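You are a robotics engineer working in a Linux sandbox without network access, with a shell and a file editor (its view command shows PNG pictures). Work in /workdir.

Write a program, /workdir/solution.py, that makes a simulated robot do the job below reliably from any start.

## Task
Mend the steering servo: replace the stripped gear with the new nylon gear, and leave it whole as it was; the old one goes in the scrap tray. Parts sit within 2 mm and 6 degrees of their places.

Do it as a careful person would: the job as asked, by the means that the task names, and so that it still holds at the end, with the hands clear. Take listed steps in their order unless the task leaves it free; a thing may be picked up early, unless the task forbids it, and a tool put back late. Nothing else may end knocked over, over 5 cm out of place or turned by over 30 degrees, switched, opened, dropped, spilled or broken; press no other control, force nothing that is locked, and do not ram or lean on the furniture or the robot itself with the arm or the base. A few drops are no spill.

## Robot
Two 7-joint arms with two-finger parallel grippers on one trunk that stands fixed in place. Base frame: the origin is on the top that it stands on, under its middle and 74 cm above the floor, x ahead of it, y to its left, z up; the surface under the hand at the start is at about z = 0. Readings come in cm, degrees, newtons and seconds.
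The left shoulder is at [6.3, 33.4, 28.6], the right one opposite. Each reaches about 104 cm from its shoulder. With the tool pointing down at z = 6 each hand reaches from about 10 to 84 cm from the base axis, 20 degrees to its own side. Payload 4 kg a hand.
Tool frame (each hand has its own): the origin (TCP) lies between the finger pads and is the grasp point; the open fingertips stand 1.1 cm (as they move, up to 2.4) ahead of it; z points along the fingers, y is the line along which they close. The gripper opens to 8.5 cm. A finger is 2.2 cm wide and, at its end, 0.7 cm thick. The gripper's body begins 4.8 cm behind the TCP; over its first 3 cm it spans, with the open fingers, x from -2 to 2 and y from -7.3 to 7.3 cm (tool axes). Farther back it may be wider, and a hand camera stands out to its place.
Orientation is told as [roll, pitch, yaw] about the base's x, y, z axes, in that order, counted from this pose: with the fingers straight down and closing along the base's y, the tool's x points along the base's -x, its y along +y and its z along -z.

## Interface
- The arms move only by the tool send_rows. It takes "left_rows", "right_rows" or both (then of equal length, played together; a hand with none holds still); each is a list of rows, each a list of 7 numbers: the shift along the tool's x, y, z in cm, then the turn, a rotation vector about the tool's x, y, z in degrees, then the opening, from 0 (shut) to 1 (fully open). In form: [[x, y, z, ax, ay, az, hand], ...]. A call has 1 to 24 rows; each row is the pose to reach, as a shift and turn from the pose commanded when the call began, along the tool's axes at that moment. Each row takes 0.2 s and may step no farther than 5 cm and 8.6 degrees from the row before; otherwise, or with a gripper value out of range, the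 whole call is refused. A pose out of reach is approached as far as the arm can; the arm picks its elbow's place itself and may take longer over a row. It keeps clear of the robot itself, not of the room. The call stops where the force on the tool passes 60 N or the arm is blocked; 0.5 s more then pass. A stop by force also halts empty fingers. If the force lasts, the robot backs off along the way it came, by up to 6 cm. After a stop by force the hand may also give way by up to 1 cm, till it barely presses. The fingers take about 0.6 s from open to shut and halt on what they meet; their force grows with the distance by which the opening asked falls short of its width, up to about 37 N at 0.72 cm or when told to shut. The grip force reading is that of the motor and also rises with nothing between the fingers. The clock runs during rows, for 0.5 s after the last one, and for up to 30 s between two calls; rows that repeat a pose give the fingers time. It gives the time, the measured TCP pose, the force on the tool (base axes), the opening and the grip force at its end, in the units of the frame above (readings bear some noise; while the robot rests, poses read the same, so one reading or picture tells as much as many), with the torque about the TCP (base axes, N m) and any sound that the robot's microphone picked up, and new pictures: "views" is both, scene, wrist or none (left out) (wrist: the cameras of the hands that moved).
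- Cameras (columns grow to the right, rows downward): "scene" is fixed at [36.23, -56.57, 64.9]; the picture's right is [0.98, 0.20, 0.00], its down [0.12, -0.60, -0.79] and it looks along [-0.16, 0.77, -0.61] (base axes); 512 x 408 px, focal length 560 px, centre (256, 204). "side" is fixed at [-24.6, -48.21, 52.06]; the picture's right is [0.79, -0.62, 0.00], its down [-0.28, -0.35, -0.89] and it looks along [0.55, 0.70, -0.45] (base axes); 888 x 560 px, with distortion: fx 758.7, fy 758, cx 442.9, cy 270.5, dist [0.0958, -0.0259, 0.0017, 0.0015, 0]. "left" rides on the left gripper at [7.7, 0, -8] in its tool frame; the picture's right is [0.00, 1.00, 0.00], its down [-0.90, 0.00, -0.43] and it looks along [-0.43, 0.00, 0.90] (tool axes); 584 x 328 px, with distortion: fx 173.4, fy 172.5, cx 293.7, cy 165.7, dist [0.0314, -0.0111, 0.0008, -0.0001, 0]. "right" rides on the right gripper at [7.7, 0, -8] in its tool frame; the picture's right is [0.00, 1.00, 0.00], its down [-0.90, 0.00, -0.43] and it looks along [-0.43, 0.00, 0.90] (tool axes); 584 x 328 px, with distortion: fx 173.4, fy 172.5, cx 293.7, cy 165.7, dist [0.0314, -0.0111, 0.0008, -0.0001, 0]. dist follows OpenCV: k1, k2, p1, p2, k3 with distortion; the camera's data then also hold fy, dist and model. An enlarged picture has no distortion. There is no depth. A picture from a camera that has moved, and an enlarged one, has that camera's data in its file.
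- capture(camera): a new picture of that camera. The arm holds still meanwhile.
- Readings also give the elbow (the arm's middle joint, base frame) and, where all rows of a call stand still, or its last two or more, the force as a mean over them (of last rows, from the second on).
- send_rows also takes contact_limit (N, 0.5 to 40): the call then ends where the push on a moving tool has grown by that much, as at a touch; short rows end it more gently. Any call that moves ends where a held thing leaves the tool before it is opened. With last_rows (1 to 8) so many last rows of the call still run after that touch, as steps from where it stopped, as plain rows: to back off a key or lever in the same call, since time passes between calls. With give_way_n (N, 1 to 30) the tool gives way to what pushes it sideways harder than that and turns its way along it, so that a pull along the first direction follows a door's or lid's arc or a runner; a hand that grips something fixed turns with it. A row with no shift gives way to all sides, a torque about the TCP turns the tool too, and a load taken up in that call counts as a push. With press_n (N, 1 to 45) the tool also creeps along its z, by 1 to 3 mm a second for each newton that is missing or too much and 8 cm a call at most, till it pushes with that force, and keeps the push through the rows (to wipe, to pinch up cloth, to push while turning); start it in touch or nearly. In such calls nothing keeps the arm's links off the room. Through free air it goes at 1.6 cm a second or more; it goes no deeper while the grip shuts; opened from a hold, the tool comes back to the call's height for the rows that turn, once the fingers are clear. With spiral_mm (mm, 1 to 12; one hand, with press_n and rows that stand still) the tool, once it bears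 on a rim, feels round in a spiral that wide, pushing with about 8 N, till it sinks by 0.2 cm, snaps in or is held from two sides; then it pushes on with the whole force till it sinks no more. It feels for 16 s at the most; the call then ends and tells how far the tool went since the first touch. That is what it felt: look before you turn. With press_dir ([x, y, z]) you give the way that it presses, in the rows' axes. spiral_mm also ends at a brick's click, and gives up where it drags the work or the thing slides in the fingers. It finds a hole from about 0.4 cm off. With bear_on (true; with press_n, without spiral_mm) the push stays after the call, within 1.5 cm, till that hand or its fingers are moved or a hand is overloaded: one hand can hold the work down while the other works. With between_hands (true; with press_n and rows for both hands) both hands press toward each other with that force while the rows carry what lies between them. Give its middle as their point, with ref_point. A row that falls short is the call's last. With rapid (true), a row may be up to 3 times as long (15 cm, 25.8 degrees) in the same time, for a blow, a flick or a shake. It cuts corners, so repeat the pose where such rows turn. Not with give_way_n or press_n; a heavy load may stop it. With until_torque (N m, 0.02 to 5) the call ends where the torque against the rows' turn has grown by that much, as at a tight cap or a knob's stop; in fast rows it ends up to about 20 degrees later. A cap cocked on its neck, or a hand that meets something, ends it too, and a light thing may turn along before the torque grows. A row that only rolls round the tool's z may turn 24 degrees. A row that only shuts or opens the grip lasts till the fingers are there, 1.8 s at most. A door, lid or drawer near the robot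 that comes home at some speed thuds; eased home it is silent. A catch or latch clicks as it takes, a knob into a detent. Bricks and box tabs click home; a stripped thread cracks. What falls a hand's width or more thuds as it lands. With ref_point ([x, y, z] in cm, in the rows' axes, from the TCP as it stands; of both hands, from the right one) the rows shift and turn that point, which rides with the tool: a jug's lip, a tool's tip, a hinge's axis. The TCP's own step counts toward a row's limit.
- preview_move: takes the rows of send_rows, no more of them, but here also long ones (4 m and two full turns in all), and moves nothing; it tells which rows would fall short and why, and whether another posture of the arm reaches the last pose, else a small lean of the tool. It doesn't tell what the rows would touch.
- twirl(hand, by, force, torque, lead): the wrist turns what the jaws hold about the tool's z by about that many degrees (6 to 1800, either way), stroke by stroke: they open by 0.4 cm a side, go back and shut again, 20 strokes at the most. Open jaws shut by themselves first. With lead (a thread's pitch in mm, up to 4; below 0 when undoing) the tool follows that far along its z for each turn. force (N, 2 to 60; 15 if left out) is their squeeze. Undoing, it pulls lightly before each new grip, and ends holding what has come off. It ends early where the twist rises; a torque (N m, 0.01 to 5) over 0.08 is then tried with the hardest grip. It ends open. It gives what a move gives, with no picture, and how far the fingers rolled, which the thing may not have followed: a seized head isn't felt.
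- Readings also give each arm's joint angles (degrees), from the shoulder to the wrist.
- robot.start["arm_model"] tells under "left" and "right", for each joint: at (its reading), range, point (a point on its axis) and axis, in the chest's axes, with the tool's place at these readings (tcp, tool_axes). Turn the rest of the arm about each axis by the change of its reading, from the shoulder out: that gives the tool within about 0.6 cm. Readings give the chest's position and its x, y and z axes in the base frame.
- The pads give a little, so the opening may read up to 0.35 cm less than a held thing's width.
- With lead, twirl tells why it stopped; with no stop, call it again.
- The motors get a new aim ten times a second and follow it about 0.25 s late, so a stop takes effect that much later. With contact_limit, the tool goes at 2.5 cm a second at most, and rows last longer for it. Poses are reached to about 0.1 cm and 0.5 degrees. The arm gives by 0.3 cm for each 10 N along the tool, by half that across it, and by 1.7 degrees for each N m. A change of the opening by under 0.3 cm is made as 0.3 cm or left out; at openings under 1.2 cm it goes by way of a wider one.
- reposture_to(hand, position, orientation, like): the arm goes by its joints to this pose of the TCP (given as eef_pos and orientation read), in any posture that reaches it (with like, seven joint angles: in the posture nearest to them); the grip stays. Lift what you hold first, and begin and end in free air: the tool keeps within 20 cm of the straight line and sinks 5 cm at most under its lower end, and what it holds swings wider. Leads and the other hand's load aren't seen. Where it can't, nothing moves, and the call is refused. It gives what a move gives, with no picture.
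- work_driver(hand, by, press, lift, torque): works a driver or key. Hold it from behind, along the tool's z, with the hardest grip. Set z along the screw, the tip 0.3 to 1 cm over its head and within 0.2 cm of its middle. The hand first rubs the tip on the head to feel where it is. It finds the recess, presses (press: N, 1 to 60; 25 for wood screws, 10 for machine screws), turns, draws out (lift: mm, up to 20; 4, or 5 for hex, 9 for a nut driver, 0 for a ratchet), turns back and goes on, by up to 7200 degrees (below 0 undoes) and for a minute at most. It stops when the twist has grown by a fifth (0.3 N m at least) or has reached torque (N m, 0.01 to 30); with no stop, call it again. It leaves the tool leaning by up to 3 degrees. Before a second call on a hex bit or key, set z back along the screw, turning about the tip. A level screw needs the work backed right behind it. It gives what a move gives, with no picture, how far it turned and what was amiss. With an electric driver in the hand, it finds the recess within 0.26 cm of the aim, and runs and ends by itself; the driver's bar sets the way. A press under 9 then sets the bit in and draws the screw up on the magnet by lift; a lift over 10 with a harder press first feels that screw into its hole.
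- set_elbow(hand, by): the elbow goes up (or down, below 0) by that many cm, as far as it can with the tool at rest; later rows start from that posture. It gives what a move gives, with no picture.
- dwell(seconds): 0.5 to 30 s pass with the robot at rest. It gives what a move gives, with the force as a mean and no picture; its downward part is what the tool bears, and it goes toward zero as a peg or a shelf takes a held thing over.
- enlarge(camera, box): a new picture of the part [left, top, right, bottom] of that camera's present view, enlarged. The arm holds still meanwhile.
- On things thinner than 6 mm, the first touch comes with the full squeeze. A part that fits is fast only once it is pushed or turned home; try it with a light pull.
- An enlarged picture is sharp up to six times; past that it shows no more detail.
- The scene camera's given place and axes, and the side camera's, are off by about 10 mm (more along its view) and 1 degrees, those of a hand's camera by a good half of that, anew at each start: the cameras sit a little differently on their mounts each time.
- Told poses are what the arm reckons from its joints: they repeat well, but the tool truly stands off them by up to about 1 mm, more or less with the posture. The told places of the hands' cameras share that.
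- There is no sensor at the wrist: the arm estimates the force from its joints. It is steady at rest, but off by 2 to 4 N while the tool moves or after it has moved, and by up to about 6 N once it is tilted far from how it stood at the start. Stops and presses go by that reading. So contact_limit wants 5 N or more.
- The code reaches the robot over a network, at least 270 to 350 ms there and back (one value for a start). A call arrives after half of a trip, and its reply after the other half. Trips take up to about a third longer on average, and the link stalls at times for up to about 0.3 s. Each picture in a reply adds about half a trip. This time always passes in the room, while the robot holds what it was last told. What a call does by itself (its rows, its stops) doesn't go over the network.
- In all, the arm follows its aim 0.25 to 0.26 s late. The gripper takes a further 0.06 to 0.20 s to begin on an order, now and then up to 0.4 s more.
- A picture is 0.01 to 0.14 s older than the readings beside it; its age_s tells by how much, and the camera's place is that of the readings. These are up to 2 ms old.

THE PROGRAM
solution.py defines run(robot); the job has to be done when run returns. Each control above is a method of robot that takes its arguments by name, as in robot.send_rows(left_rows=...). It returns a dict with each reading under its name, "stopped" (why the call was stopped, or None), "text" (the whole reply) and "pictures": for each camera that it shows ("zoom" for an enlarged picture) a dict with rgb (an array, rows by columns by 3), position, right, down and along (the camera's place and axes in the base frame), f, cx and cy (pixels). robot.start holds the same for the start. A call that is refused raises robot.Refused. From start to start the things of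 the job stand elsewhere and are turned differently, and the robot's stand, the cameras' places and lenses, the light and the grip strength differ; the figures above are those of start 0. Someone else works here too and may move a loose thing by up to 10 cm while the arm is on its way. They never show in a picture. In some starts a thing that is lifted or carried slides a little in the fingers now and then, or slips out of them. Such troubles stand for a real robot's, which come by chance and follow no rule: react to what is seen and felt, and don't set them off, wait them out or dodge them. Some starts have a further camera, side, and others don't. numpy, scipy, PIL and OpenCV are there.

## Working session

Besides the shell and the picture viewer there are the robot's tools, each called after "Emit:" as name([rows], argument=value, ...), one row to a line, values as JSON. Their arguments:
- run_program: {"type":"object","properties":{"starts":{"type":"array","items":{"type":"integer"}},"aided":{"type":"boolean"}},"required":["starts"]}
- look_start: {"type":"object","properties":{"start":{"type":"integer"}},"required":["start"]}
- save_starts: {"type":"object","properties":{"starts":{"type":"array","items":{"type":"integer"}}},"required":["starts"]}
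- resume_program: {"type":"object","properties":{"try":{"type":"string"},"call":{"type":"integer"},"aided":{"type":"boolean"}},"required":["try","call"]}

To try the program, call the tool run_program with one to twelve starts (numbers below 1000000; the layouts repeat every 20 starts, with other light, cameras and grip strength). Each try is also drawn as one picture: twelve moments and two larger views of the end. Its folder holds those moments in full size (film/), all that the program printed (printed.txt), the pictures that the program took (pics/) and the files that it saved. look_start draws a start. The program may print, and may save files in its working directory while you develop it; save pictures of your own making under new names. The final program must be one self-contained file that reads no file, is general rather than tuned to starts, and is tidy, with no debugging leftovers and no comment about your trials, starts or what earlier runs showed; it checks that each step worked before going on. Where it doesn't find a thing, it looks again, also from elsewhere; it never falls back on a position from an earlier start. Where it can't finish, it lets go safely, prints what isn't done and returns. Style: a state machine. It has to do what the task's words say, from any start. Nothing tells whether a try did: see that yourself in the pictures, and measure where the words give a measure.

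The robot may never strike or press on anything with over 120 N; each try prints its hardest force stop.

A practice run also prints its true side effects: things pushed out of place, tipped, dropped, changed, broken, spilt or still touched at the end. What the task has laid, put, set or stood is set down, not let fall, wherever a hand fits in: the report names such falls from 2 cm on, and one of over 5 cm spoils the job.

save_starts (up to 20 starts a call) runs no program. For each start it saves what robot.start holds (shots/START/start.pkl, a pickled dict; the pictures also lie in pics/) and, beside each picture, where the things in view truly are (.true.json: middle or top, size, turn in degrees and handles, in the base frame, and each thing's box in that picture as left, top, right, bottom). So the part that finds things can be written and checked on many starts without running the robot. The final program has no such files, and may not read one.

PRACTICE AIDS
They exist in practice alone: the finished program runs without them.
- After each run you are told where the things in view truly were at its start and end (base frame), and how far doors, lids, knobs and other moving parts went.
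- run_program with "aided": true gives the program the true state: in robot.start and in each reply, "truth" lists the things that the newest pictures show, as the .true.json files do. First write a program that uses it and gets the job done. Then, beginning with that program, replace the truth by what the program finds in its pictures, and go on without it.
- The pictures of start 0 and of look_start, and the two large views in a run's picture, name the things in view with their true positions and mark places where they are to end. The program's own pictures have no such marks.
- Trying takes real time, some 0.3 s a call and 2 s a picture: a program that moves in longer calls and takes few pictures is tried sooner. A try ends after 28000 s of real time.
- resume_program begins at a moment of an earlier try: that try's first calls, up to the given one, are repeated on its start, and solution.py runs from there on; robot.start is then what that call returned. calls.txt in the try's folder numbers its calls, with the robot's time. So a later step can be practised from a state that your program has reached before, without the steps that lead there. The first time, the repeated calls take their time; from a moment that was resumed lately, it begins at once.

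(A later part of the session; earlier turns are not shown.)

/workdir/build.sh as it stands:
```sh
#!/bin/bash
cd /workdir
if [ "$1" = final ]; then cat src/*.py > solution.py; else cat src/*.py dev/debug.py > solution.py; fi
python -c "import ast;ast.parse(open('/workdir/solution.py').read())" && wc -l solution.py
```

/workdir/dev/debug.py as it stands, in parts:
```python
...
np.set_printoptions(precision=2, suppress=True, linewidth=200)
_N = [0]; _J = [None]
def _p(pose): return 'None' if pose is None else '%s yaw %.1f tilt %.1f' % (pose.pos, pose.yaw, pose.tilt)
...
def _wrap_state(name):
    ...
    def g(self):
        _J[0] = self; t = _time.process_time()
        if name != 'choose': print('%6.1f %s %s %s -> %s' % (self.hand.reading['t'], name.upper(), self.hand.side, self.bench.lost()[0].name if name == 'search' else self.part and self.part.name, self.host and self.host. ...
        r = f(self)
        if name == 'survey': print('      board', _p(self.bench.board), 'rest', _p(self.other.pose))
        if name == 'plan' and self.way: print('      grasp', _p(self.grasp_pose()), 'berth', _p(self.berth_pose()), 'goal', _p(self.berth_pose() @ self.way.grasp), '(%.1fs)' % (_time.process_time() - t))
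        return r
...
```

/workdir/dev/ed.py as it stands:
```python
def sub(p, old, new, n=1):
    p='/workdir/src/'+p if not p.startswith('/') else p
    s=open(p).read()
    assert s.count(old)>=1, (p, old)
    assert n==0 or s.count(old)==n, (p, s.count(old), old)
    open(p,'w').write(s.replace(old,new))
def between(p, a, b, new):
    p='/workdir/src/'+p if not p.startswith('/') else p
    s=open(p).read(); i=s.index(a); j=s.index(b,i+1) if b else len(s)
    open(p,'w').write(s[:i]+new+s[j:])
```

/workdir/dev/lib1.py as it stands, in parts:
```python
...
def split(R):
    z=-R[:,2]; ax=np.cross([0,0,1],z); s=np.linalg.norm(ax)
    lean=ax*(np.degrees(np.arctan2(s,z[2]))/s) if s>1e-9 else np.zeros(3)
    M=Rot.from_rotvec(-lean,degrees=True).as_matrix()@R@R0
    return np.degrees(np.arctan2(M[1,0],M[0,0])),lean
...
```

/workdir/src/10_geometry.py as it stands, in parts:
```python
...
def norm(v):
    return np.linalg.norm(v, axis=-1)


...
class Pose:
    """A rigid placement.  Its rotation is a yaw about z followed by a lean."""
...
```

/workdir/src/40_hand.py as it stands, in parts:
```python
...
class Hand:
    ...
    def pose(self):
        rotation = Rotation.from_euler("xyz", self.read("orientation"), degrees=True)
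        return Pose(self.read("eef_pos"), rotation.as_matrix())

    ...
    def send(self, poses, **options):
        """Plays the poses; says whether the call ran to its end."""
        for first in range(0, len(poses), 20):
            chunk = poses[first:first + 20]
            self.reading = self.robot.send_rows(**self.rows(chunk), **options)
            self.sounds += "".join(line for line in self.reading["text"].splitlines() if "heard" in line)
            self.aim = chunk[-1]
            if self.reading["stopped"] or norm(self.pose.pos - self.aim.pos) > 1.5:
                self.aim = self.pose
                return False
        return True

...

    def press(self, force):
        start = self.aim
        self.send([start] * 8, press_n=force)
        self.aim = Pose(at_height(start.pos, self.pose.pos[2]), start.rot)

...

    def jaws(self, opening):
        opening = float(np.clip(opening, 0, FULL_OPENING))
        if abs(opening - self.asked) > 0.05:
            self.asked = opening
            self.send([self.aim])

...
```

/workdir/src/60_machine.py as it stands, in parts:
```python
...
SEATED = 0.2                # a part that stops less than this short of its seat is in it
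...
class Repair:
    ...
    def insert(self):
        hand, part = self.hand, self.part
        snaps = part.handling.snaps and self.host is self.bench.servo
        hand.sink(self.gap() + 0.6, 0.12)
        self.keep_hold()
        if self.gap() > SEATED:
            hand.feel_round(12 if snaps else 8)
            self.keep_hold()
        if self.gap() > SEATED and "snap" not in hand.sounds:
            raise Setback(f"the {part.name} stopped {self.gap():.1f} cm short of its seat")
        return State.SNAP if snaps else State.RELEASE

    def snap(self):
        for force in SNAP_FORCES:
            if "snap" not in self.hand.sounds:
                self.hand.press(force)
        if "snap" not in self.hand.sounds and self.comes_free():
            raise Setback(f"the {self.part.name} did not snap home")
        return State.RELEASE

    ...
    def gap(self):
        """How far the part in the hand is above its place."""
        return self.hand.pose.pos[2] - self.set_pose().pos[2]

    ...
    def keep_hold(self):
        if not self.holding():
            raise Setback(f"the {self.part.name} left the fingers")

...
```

```bash
cd /workdir && cat > solution.py <<'EOF'
def run(robot):
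    def show(t0):
        for cam in ('scene','right','left'):
            r=robot.capture(camera=cam)
            for t in r['truth']:
                if t['name']=='scrap tray' and 'centre' in t:
                    print(round(t0),t['centre'],t['yaw'],t['tilt'],end=' | '); return
    for k in range(5):
        show(robot.dwell(seconds=30)['t'])
    print('\nmoving')
    for k in range(12):
        for j in range(5):
            r=robot.send_rows(left_rows=[[0,0,-0.3*min(i,24-i),0,0,0,1] for i in range(1,25)])
        show(r['t'])
EOF
```

```text
(no output)
```

Emit:
run_program(starts=[109,113,118], aided=true)

```text
start 109: the program ran to its end; ended at 504 s after 82 calls; force stops 0; side effects: none; picture: runs/020_start109/film.png
truly, at the start (base frame, cm): steering servo middle [30.5, 13.5, 4.2], turned -126.0 degrees; nylon gear middle [20.1, -9.3, 1.9], turned 2.0 degrees; gear cover middle [30.6, 13.7, 6.5], turned -126.0 degrees; blue servo horn middle [29.5, 12.2, 8.5], turned -126.0 degrees; scrap tray top [13.6, 1.6, 1.1], turned 114.0 degrees; leaflet middle [53.6, 7.2, 13.3], turned -90.0 degrees; repair board middle [27.3, 6.5, 1.4], turned -100.0 degrees; teal club t-shirt middle [28.2, 60.2, 4.3], its own corners (two of the hem, then the upper outer ends) [[27.5, 72.7, 0.9], [29.8, 58.2, 0.2], [17.6, 69.9, 0.3], [34.4, 68.4, 0.1]], the middle of its top edge [25.3, 47.2, 1.1], 13% lying open; scrap tray middle [13.5, 1.6, 2.0], turned 114.0 degrees
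truly, at the end (base frame, cm): steering servo middle [30.5, 13.5, 4.2], turned -126.0 degrees; nylon gear middle [20.1, -9.3, 1.9], turned 2.0 degrees; gear cover middle [30.6, 13.7, 6.5], turned -126.0 degrees; blue servo horn middle [29.5, 12.2, 8.5], turned -126.0 degrees; scrap tray top [13.6, 1.6, 1.1], turned 114.0 degrees; leaflet middle [53.6, 7.2, 13.3], turned -90.0 degrees; repair board middle [27.3, 6.5, 1.4], turned -100.0 degrees; teal club t-shirt middle [28.2, 60.2, 4.3], its own corners (two of the hem, then the upper outer ends) [[27.5, 72.7, 0.9], [29.8, 58.2, 0.2], [17.6, 69.9, 0.3], [34.4, 68.4, 0.1]], the middle of its top edge [25.3, 47.2, 1.1], 13% lying open; scrap tray middle [13.5, 1.6, 2.0], turned 114.0 degrees
31 [13.5, 1.6, 2.0] 114.0 7 | 62 [13.5, 1.6, 2.0] 114.0 7 | 94 [13.5, 1.6, 2.0] 114.0 7 | 125 [13.5, 1.6, 2.0] 114.0 7 | 157 [13.5, 1.6, 2.0] 114.0 7 | 
moving
186 [13.5, 1.6, 2.0] 114.0 7 | 214 [13.5, 1.6, 2.0] 114.0 7 | 243 [13.5, 1.6, 2.0] 114.0 7 | 272 [13.5, 1.6, 2.0] 114.0 7 | 301 [13.5, 1.6, 2.0] 114.0 7 | 330 [13.5, 1.6, 2.0] 114.0 7 | 359 [13.5, 1.6, 2.0] 114.0 7 | 388 [13.5, 1.6, 2.0] 114.0 7 | 417 [13.5, 1.6, 2.0] 114.0 7 | 446 [13.5, 1.6, 2.0] 114.0 7 | 475 [13.5, 1.6, 2.0] 114.0 7 | 504 [13.5, 1.6, 2.0] 114.0 7 |

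start 113: the program ran to its end; ended at 504 s after 82 calls; force stops 0; side effects: none; picture: runs/020_start113/film.png
truly, at the start (base frame, cm): steering servo middle [26.7, 8.4, 4.2], turned -85.0 degrees; nylon gear middle [15.6, -5.9, 0.8], turned -14.0 degrees; gear cover middle [26.6, 8.6, 6.5], turned -85.0 degrees; blue servo horn middle [26.8, 6.8, 8.5], turned -85.0 degrees; scrap tray top [17.1, -15.9, 1.2], turned -117.0 degrees; leaflet middle [51.8, -2.0, 13.3], turned -89.0 degrees; repair board middle [25.7, -1.9, 1.4], turned -80.0 degrees; scrap tray middle [17.0, -16.0, 2.1], turned -117.0 degrees; teal club t-shirt middle [28.1, 50.2, 4.3], its own corners (two of the hem, then the upper outer ends) [[27.5, 62.7, 0.9], [29.7, 48.2, 0.2], [17.6, 59.9, 0.3], [34.4, 58.4, 0.1]], the middle of its top edge [25.3, 37.2, 1.1], 13% lying open
truly, at the end (base frame, cm): steering servo middle [26.7, 8.4, 4.2], turned -85.0 degrees; nylon gear middle [15.6, -5.9, 0.8], turned -14.0 degrees; gear cover middle [26.6, 8.6, 6.5], turned -85.0 degrees; blue servo horn middle [26.8, 6.8, 8.5], turned -85.0 degrees; scrap tray top [17.1, -15.9, 1.2], turned -117.0 degrees; leaflet middle [51.8, -2.0, 13.3], turned -89.0 degrees; repair board middle [25.7, -1.9, 1.4], turned -80.0 degrees; scrap tray middle [17.0, -16.0, 2.1], turned -117.0 degrees; teal club t-shirt middle [28.1, 50.2, 4.3], its own corners (two of the hem, then the upper outer ends) [[27.5, 62.7, 0.9], [29.7, 48.2, 0.2], [17.6, 59.9, 0.3], [34.4, 58.4, 0.1]], the middle of its top edge [25.3, 37.2, 1.1], 13% lying open
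31 [17.0, -16.0, 2.1] -117.0 9 | 62 [17.0, -16.0, 2.1] -117.0 9 | 94 [17.0, -16.0, 2.1] -117.0 9 | 125 [17.0, -16.0, 2.1] -117.0 9 | 156 [17.0, -16.0, 2.1] -117.0 9 | 
moving
185 [17.0, -16.0, 2.1] -117.0 9 | 214 [17.0, -16.0, 2.1] -117.0 9 | 243 [17.0, -16.0, 2.1] -117.0 9 | 272 [17.0, -16.0, 2.1] -117.0 9 | 301 [17.0, -16.0, 2.1] -117.0 9 | 330 [17.0, -16.0, 2.1] -117.0 9 | 359 [17.0, -16.0, 2.1] -117.0 9 | 388 [17.0, -16.0, 2.1] -117.0 9 | 416 [17.0, -16.0, 2.1] -117.0 9 | 445 [17.0, -16.0, 2.1] -117.0 9 | 474 [17.0, -16.0, 2.1] -117.0 9 | 503 [17.0, -16.0, 2.1] -117.0 9 |

start 118: the program ran to its end; ended at 499 s after 82 calls; force stops 0; side effects: none; picture: runs/020_start118/film.png
truly, at the start (base frame, cm): steering servo middle [24.7, 5.5, 4.2], turned -82.0 degrees; nylon gear middle [25.4, -5.6, 1.9], turned 79.0 degrees; gear cover middle [24.7, 5.7, 6.5], turned -82.0 degrees; blue servo horn middle [24.9, 3.8, 8.5], turned -82.0 degrees; scrap tray top [13.1, -12.7, 1.2], turned -160.0 degrees; leaflet middle [54.5, 2.7, 13.3], turned -90.0 degrees; repair board middle [26.6, 0.9, 1.4], turned -97.0 degrees; scrap tray middle [12.9, -12.7, 2.0], turned -160.0 degrees; teal club t-shirt middle [28.1, 50.2, 4.3], its own corners (two of the hem, then the upper outer ends) [[27.5, 62.7, 0.9], [29.7, 48.2, 0.2], [17.6, 59.9, 0.3], [34.4, 58.4, 0.1]], the middle of its top edge [25.3, 37.2, 1.1], 13% lying open
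truly, at the end (base frame, cm): steering servo middle [24.7, 5.5, 4.2], turned -82.0 degrees; nylon gear middle [25.4, -5.6, 1.9], turned 79.0 degrees; gear cover middle [24.7, 5.7, 6.5], turned -82.0 degrees; blue servo horn middle [24.9, 3.8, 8.5], turned -82.0 degrees; scrap tray top [13.1, -12.7, 1.2], turned -160.0 degrees; leaflet middle [54.5, 2.7, 13.3], turned -90.0 degrees; repair board middle [26.6, 0.9, 1.4], turned -97.0 degrees; scrap tray middle [12.9, -12.7, 2.0], turned -160.0 degrees; teal club t-shirt middle [28.1, 50.2, 4.3], its own corners (two of the hem, then the upper outer ends) [[27.5, 62.7, 0.9], [29.7, 48.2, 0.2], [17.6, 59.9, 0.3], [34.4, 58.4, 0.1]], the middle of its top edge [25.3, 37.2, 1.1], 13% lying open
31 [12.9, -12.7, 2.0] -160.0 8 | 62 [12.9, -12.7, 2.0] -160.0 8 | 93 [12.9, -12.7, 2.0] -160.0 8 | 125 [12.9, -12.7, 2.0] -160.0 8 | 156 [12.9, -12.7, 2.0] -160.0 8 | 
moving
184 [12.9, -12.7, 2.0] -160.0 8 | 213 [12.9, -12.7, 2.0] -160.0 8 | 241 [12.9, -12.7, 2.0] -160.0 8 | 270 [12.9, -12.7, 2.0] -160.0 8 | 298 [12.9, -12.7, 2.0] -160.0 8 | 327 [12.9, -12.7, 2.0] -160.0 8 | 356 [12.9, -12.7, 2.0] -160.0 8 | 384 [12.9, -12.7, 2.0] -160.0 8 | 412 [12.9, -12.7, 2.0] -160.0 8 | 441 [12.9, -12.7, 2.0] -160.0 8 | 470 [12.9, -12.7, 2.0] -160.0 8 | 498 [12.9, -12.7, 2.0] -160.0 8 |
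```

```bash
cd /workdir && cat > /tmp/e3.py <<'EOF'
import sys; sys.path.insert(0,'/workdir/dev')
from ed import *
between('40_hand.py','    def press(self','    def jaws','''    def press(self, force, rows=8, **options):
        """Pushes down with that force; the push stays till the hand eases off."""
        self.send([self.aim] * rows, press_n=force, **options)

    def ease_off(self):
        self.press(2, 5)
        self.aim = Pose(self.pose.pos, self.aim.rot)

''')
between('60_machine.py','        if self.gap() > SEATED:\n            hand.feel_round','        if self.gap() > SEATED and','''        if self.gap() > SEATED:
            hand.press(8)
            if self.gap() > SEATED:
                hand.press(10, spiral_mm=4)
            hand.ease_off()
            self.keep_hold()
''')
sub('60_machine.py','''                self.hand.press(force)
''','''                self.hand.press(force)
        self.hand.ease_off()
''')
# pressing leaves the aim where it was
sub('40_hand.py','''            if self.reading["stopped"] or norm(self.pose.pos - self.aim.pos) > 1.5:''','''            if self.reading["stopped"] or norm(self.pose.pos - self.aim.pos) > 1.5:''')
sub('/workdir/dev/debug.py','''        r = f(self)
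''','''        if 'truth' in self.robot.start and name not in ('choose', 'plan'):
            print('      TRUE', *['%s %s %s %s;' % (x['name'].split()[-2], x['centre'], x['yaw'], x['tilt']) for x in self.robot.capture(camera='scene')['truth'] if 'centre' in x and x['name'] in _WATCH])
        r = f(self)
''')
sub('/workdir/dev/debug.py',"_N = [0]; _J = [None]","_N = [0]; _J = [None]; _WATCH = ('scrap tray', 'repair board', 'steering servo')")
EOF
python /tmp/e3.py && ./build.sh
```

```text
1649 solution.py
```

Emit:
run_program(starts=[109,113,118], aided=true)

```text
start 109: the program ran to its end; ended at 485 s after 350 calls; force stops 0; side effects: sv scrap was pushed out of place; picture: runs/021_start109/film.png
truly, at the start (base frame, cm): steering servo middle [30.5, 13.5, 4.2], turned -126.0 degrees; nylon gear middle [20.1, -9.3, 1.9], turned 2.0 degrees; gear cover middle [30.6, 13.7, 6.5], turned -126.0 degrees; blue servo horn middle [29.5, 12.2, 8.5], turned -126.0 degrees; scrap tray top [13.6, 1.6, 1.1], turned 114.0 degrees; leaflet middle [53.6, 7.2, 13.3], turned -90.0 degrees; repair board middle [27.3, 6.5, 1.4], turned -100.0 degrees; teal club t-shirt middle [28.2, 60.2, 4.3], its own corners (two of the hem, then the upper outer ends) [[27.5, 72.7, 0.9], [29.8, 58.2, 0.2], [17.6, 69.9, 0.3], [34.4, 68.4, 0.1]], the middle of its top edge [25.3, 47.2, 1.1], 13% lying open; scrap tray middle [13.5, 1.6, 2.0], turned 114.0 degrees
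truly, at the end (base frame, cm): steering servo middle [30.5, 13.4, 4.2], turned -126.0 degrees; nylon gear middle [30.5, 13.5, 6.3], turned 24.0 degrees; gear cover middle [30.7, 13.6, 6.5], turned -126.0 degrees; blue servo horn middle [29.5, 12.1, 8.5], turned -126.0 degrees; stripped gear middle [13.4, 3.2, 1.7], turned 168.0 degrees; scrap tray top [13.6, 3.1, 1.0], turned 82.0 degrees; repair board middle [27.4, 6.5, 1.4], turned -100.0 degrees; leaflet middle [53.6, 7.2, 13.3], turned -90.0 degrees; scrap tray middle [13.5, 3.2, 1.9], turned 82.0 degrees; teal club t-shirt middle [28.2, 60.2, 4.3], its own corners (two of the hem, then the upper outer ends) [[27.5, 72.7, 0.9], [29.8, 58.2, 0.2], [17.6, 69.9, 0.3], [34.4, 68.4, 0.1]], the middle of its top edge [25.3, 47.2, 1.1], 13% lying open
servo
      TRUE steering [30.5, 13.4, 4.2] -126.0 0; repair [27.4, 6.5, 1.4] -100.0 0; scrap [13.5, 3.2, 1.9] 82.0 9;
      L064 n=1 share 0.68 [30.56 13.41  1.1 ] yaw -126.4 tilt 0.0 (0.1s)
      L065 n=1 share 0.90 [29.54 12.01 11.3 ] yaw -126.7 tilt 0.2 (0.2s)
         servo horn in hand: [-0.1  -0.01 -2.63] yaw -10.0 tilt 0.2 [ 0.01  0.15 -0.  ]
 450.2 ALIGN right servo horn -> servo
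      TRUE steering [30.5, 13.4, 4.2] -126.0 0; repair [27.4, 6.5, 1.4] -100.0 0; scrap [13.5, 3.2, 1.9] 82.0 9;
      L066 n=1 share 0.89 [29.54 12.04  9.37] yaw -126.2 tilt 0.0 (0.2s)
         servo horn in hand: [-0.08 -0.01 -2.66] yaw -10.0 tilt 0.2 [ 0.02  0.21 -0.  ]
 455.6 INSERT right servo horn -> servo
      TRUE steering [30.5, 13.4, 4.2] -126.0 0; repair [27.4, 6.5, 1.4] -100.0 0; scrap [13.5, 3.2, 1.9] 82.0 9;
      send {'contact_limit': 6.0} at [29.5  11.99 10.61] err [-0.02  0.02  0.67] F [-1.3  0.7  2.7] w 2.55 ["stopped in row 17 (right hand): the force on the tool changed by as much as was asked; the commanded pose now lies on the row's line, as far along as the tool got"]
 460.6 RELEASE right servo horn -> servo
      TRUE steering [30.5, 13.4, 4.2] -126.0 0; repair [27.4, 6.5, 1.4] -100.0 0; scrap [13.5, 3.2, 1.9] 82.0 9;
      L067 n=1 share 0.74 [30.56 13.41  1.1 ] yaw -126.3 tilt 0.0 (0.1s)
      L068 n=1 share 0.91 [29.55 12.05  7.95] yaw -126.2 tilt 0.4 (0.2s)
         servo horn in servo: [ 1.73 -0.    6.79] yaw 0.1 tilt 0.0 
 465.8 INSPECT right None -> None
      TRUE steering [30.5, 13.4, 4.2] -126.0 0; repair [27.4, 6.5, 1.4] -100.0 0; scrap [13.5, 3.2, 1.9] 82.0 9;
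      L069 n=1 share 0.49 [13.78  3.45  1.23] yaw 81.0 tilt 4.2 (0.1s)
      L070 n=1 share 0.69 [13.54  3.15  0.96] yaw -178.3 tilt 9.7 (0.2s)
         stripped gear in scrap tray: [-0.36  0.21 -0.24] yaw 101.1 tilt 8.5 
      L071 n=1 share 0.70 [30.53 13.36  1.1 ] yaw -126.4 tilt 0.0 (0.1s)
      L072 n=1 share 0.86 [30.63 13.53  5.21] yaw -126.3 tilt 1.2 (0.1s)
         gear cover in servo: [-0.2  -0.    4.08] yaw 0.1 tilt 0.0 
      L073 n=1 share 0.93 [29.54 12.01  7.91] yaw -126.2 tilt 0.9 (0.2s)
         servo horn in servo: [ 1.7  -0.    6.79] yaw 0.1 tilt 0.0 
 479.3 WITHDRAW right None -> None
      TRUE steering [30.5, 13.4, 4.2] -126.0 0; repair [27.4, 6.5, 1.4] -100.0 0; scrap [13.5, 3.2, 1.9] 82.0 9;
 484.2 REPORT right None -> None
      TRUE steering [30.5, 13.4, 4.2] -126.0 0; repair [27.4, 6.5, 1.4] -100.0 0; scrap [13.5, 3.2, 1.9] 82.0 9;
The servo is mended.

start 113: the program ran to its end; ended at 477 s after 353 calls; force stops 0; side effects: sv scrap was pushed out of place; picture: runs/021_start113/film.png
truly, at the start (base frame, cm): steering servo middle [26.7, 8.4, 4.2], turned -85.0 degrees; nylon gear middle [15.6, -5.9, 0.8], turned -14.0 degrees; gear cover middle [26.6, 8.6, 6.5], turned -85.0 degrees; blue servo horn middle [26.8, 6.8, 8.5], turned -85.0 degrees; scrap tray top [17.1, -15.9, 1.2], turned -117.0 degrees; leaflet middle [51.8, -2.0, 13.3], turned -89.0 degrees; repair board middle [25.7, -1.9, 1.4], turned -80.0 degrees; scrap tray middle [17.0, -16.0, 2.1], turned -117.0 degrees; teal club t-shirt middle [28.1, 50.2, 4.3], its own corners (two of the hem, then the upper outer ends) [[27.5, 62.7, 0.9], [29.7, 48.2, 0.2], [17.6, 59.9, 0.3], [34.4, 58.4, 0.1]], the middle of its top edge [25.3, 37.2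, 1.1], 13% lying open
truly, at the end (base frame, cm): steering servo middle [26.9, 8.4, 4.2], turned -88.0 degrees; nylon gear middle [26.9, 8.3, 6.3], turned 62.0 degrees; gear cover middle [26.9, 8.6, 6.5], turned -88.0 degrees; blue servo horn middle [27.0, 6.7, 8.5], turned -88.0 degrees; stripped gear middle [15.4, -17.9, 1.8], turned -154.0 degrees; scrap tray top [15.5, -17.6, 1.0], turned -82.0 degrees; repair board middle [25.8, -1.9, 1.4], turned -80.0 degrees; leaflet middle [51.8, -2.0, 13.3], turned -89.0 degrees; scrap tray middle [15.3, -17.7, 1.9], turned -82.0 degrees; teal club t-shirt middle [28.1, 50.2, 4.3], its own corners (two of the hem, then the upper outer ends) [[27.5, 62.7, 0.9], [29.7, 48.2, 0.2], [17.6, 59.9, 0.3], [34.4, 58.4, 0.1]], the middle of its top edge [25.3, 37.2, 1.1], 13% lying open
1.4] -80.0 0; scrap [15.3, -17.7, 1.9] -82.0 9;
      L064 n=1 share 0.62 [26.93  8.37  1.1 ] yaw -88.4 tilt 0.0 (0.1s)
      L065 n=1 share 0.90 [26.96  6.61 11.53] yaw -87.4 tilt 1.6 (0.1s)
         servo horn in hand: [-0.14 -0.01 -2.45] yaw 10.8 tilt 1.8 [-1.65  0.63  0.  ]
 443.8 ALIGN right servo horn -> servo
      TRUE steering [26.9, 8.4, 4.2] -88.0 0; repair [25.8, -1.9, 1.4] -80.0 0; scrap [15.3, -17.7, 1.9] -82.0 9;
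      L066 n=1 share 0.89 [26.99  6.66  9.42] yaw -88.3 tilt 0.1 (0.2s)
         servo horn in hand: [-0.13  0.02 -2.46] yaw 10.8 tilt 1.8 [-1.68  0.57  0.  ]
 448.9 INSERT right servo horn -> servo
      TRUE steering [26.9, 8.4, 4.2] -88.0 0; repair [25.8, -1.9, 1.4] -80.0 0; scrap [15.3, -17.7, 1.9] -82.0 9;
      send {'contact_limit': 6.0} at [26.89  6.62 10.45] err [0.01 0.04 0.72] F [-0.5 -0.5  0.3] w 2.52 ["stopped in row 16 (right hand): the force on the tool changed by as much as was asked; the commanded pose now lies on the row's line, as far along as the tool got"]
 453.4 RELEASE right servo horn -> servo
      TRUE steering [26.9, 8.4, 4.2] -88.0 0; repair [25.8, -1.9, 1.4] -80.0 0; scrap [15.3, -17.7, 1.9] -82.0 9;
      L067 n=1 share 0.56 [26.89  8.42  1.1 ] yaw -88.0 tilt 0.0 (0.1s)
      L068 n=1 share 0.92 [27.    6.74  8.03] yaw -88.4 tilt 0.5 (0.1s)
         servo horn in servo: [1.79 0.04 6.79] yaw -0.3 tilt 0.0 
 458.4 INSPECT right None -> None
      TRUE steering [26.9, 8.4, 4.2] -88.0 0; repair [25.8, -1.9, 1.4] -80.0 0; scrap [15.3, -17.7, 1.9] -82.0 9;
      L069 n=1 share 0.32 [ 16.41 -17.21   1.13] yaw 89.0 tilt 9.5 (0.1s)
      L070 n=60 share 0.74 [ 15.24 -17.5    0.06] yaw 97.4 tilt 4.8 (0.2s)
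      L071 n=1 share 0.51 [ 15.55 -17.9    0.77] yaw -130.8 tilt 8.5 (0.1s)
         stripped gear in scrap tray: [-0.41 -0.31  0.71] yaw 131.9 tilt 5.3 
      L072 n=1 share 0.80 [26.91  8.34  1.1 ] yaw -87.8 tilt 0.0 (0.1s)
      L073 n=1 share 0.89 [26.91  8.57  5.3 ] yaw -88.1 tilt 0.3 (0.1s)
         gear cover in servo: [-0.21  0.    4.08] yaw -0.3 tilt 0.0 
      L074 n=1 share 0.92 [26.98  6.69  7.98] yaw -88.3 tilt 0.4 (0.2s)
         servo horn in servo: [1.72 0.01 6.79] yaw -0.5 tilt 0.0 
 471.4 WITHDRAW right None -> None
      TRUE steering [26.9, 8.4, 4.2] -88.0 0; repair [25.8, -1.9, 1.4] -80.0 0; scrap [15.3, -17.7, 1.9] -82.0 9;
 476.3 REPORT right None -> None
      TRUE steering [26.9, 8.4, 4.2] -88.0 0; repair [25.8, -1.9, 1.4] -80.0 0; scrap [15.3, -17.7, 1.9] -82.0 9;
The servo is mended.

start 118: the program ran to its end; ended at 301 s after 235 calls; force stops 1, the hardest at 60 N; side effects: none; picture: runs/021_start118/film.png
truly, at the start (base frame, cm): steering servo middle [24.7, 5.5, 4.2], turned -82.0 degrees; nylon gear middle [25.4, -5.6, 1.9], turned 79.0 degrees; gear cover middle [24.7, 5.7, 6.5], turned -82.0 degrees; blue servo horn middle [24.9, 3.8, 8.5], turned -82.0 degrees; scrap tray top [13.1, -12.7, 1.2], turned -160.0 degrees; leaflet middle [54.5, 2.7, 13.3], turned -90.0 degrees; repair board middle [26.6, 0.9, 1.4], turned -97.0 degrees; scrap tray middle [12.9, -12.7, 2.0], turned -160.0 degrees; teal club t-shirt middle [28.1, 50.2, 4.3], its own corners (two of the hem, then the upper outer ends) [[27.5, 62.7, 0.9], [29.7, 48.2, 0.2], [17.6, 59.9, 0.3], [34.4, 58.4, 0.1]], the middle of its top edge [25.3, 37.2, 1.1], 13% lying open
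truly, at the end (base frame, cm): steering servo middle [24.7, 5.4, 4.2], turned -82.0 degrees; brass gear middle [24.4, 7.1, 6.0], turned -82.0 degrees; nylon gear middle [25.4, -5.6, 1.9], turned 79.0 degrees; output gear middle [21.8, -9.6, 3.3], turned -85.0 degrees; gear cover middle [31.8, 16.6, 2.4], turned -82.0 degrees; blue servo horn middle [22.3, 20.9, 1.8], turned -62.0 degrees; stripped gear middle [11.4, -10.8, 1.8], turned -88.0 degrees; scrap tray top [11.5, -10.9, 1.0], turned 175.0 degrees; scrap tray middle [11.4, -10.9, 1.9], turned 175.0 degrees; repair board middle [26.6, 0.9, 1.4], turned -97.0 degrees; teal club t-shirt middle [28.1, 50.2, 4.3], its own corners (two of the hem, then the upper outer ends) [[27.5, 62.7, 0.9], [29.7, 48.2, 0.2], [17.6, 59.9, 0.3], [34.4, 58.4, 0.1]], the middle of its top edge [25.3, 37.2, 1.1], 13% lying open
share 0.69 [ 11.91 -11.36   2.52] yaw -34.1 tilt 0.2 (0.2s)
         stripped gear in hand: [-0.53 -0.   -2.66] yaw 13.6 tilt 13.6 [ 2.62 13.3  -0.  ]
 269.9 LAY right stripped gear -> scrap tray
      TRUE steering [24.7, 5.4, 4.2] -82.0 0; scrap [11.6, -11.3, 1.9] 180.0 7; repair [26.6, 0.9, 1.4] -97.0 0;
      send {'contact_limit': 6.0} at [ 11.9  -11.13   3.72] err [0.02 0.05 0.63] F [ 0.2 -0.4 -0.1] w 2.29 ["stopped in row 7 (right hand): the force on the tool changed by as much as was asked; the commanded pose now lies on the row's line, as far along as the tool got"]
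LAY: the stripped gear did not come to rest in its place
 272.7 RECOVER right stripped gear -> scrap tray
      TRUE steering [24.7, 5.4, 4.2] -82.0 0; scrap [11.5, -11.2, 1.9] 179.0 7; repair [26.6, 0.9, 1.3] -97.0 0;
 279.2 PLAN right stripped gear -> scrap tray
      grasp [ 11.89 -11.16  14.02] yaw -47.7 tilt 13.4 berth [ 11.85 -11.34  -0.44] yaw -94.1 tilt 0.0 goal [ 11.99 -11.29   2.27] yaw -107.7 tilt 13.6 (0.0s)
 279.2 CARRY right stripped gear -> scrap tray
      TRUE steering [24.7, 5.4, 4.2] -82.0 0; scrap [11.5, -11.1, 1.9] 178.0 7; repair [26.6, 0.9, 1.4] -97.0 0;
      L042 n=1 share 0.56 [ 12.34 -10.89  -1.45] yaw -2.3 tilt 7.4 (0.1s)
      L043 n=1 share 0.65 [ 11.97 -11.2   11.48] yaw -101.2 tilt 1.4 (0.2s)
         stripped gear in hand: [-0.64  0.1  -2.42] yaw 6.5 tilt 14.8 [ 2.48 14.64 -0.  ]
 284.2 PLAN right stripped gear -> scrap tray
      unreachable [ 12.23 -10.87   1.86] yaw 112.3 tilt 14.8
PLAN: there is no way to move the stripped gear
 284.2 ABANDON right stripped gear -> None
      TRUE steering [24.7, 5.4, 4.2] -82.0 0; scrap [11.5, -11.1, 1.9] 178.0 7; repair [26.6, 0.9, 1.4] -97.0 0;
 284.2 WITHDRAW right stripped gear -> None
      TRUE steering [24.7, 5.4, 4.2] -82.0 0; scrap [11.5, -11.1, 1.9] 178.0 7; repair [26.6, 0.9, 1.4] -97.0 0;
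      send {'contact_limit': 6.0} at [ 11.96 -11.28   3.79] err [-0.03 -0.03  3.79] F [1.7 0.1 1.6] w 2.29 ['stopped in row 17 (right hand): the force on the tool passed its limit at 60 N (the readings are from after the stop); the commanded pose is now the measured one']
 300.6 REPORT right stripped gear -> None
      TRUE steering [24.7, 5.4, 4.2] -82.0 0; scrap [11.4, -10.9, 1.9] 175.0 8; repair [26.6, 0.9, 1.4] -97.0 0;
Not done: the stripped gear is not in the scrap tray; the nylon gear is not in the servo; the output gear is not in the servo; the gear cover is not in the servo; the servo horn is not in the servo
```

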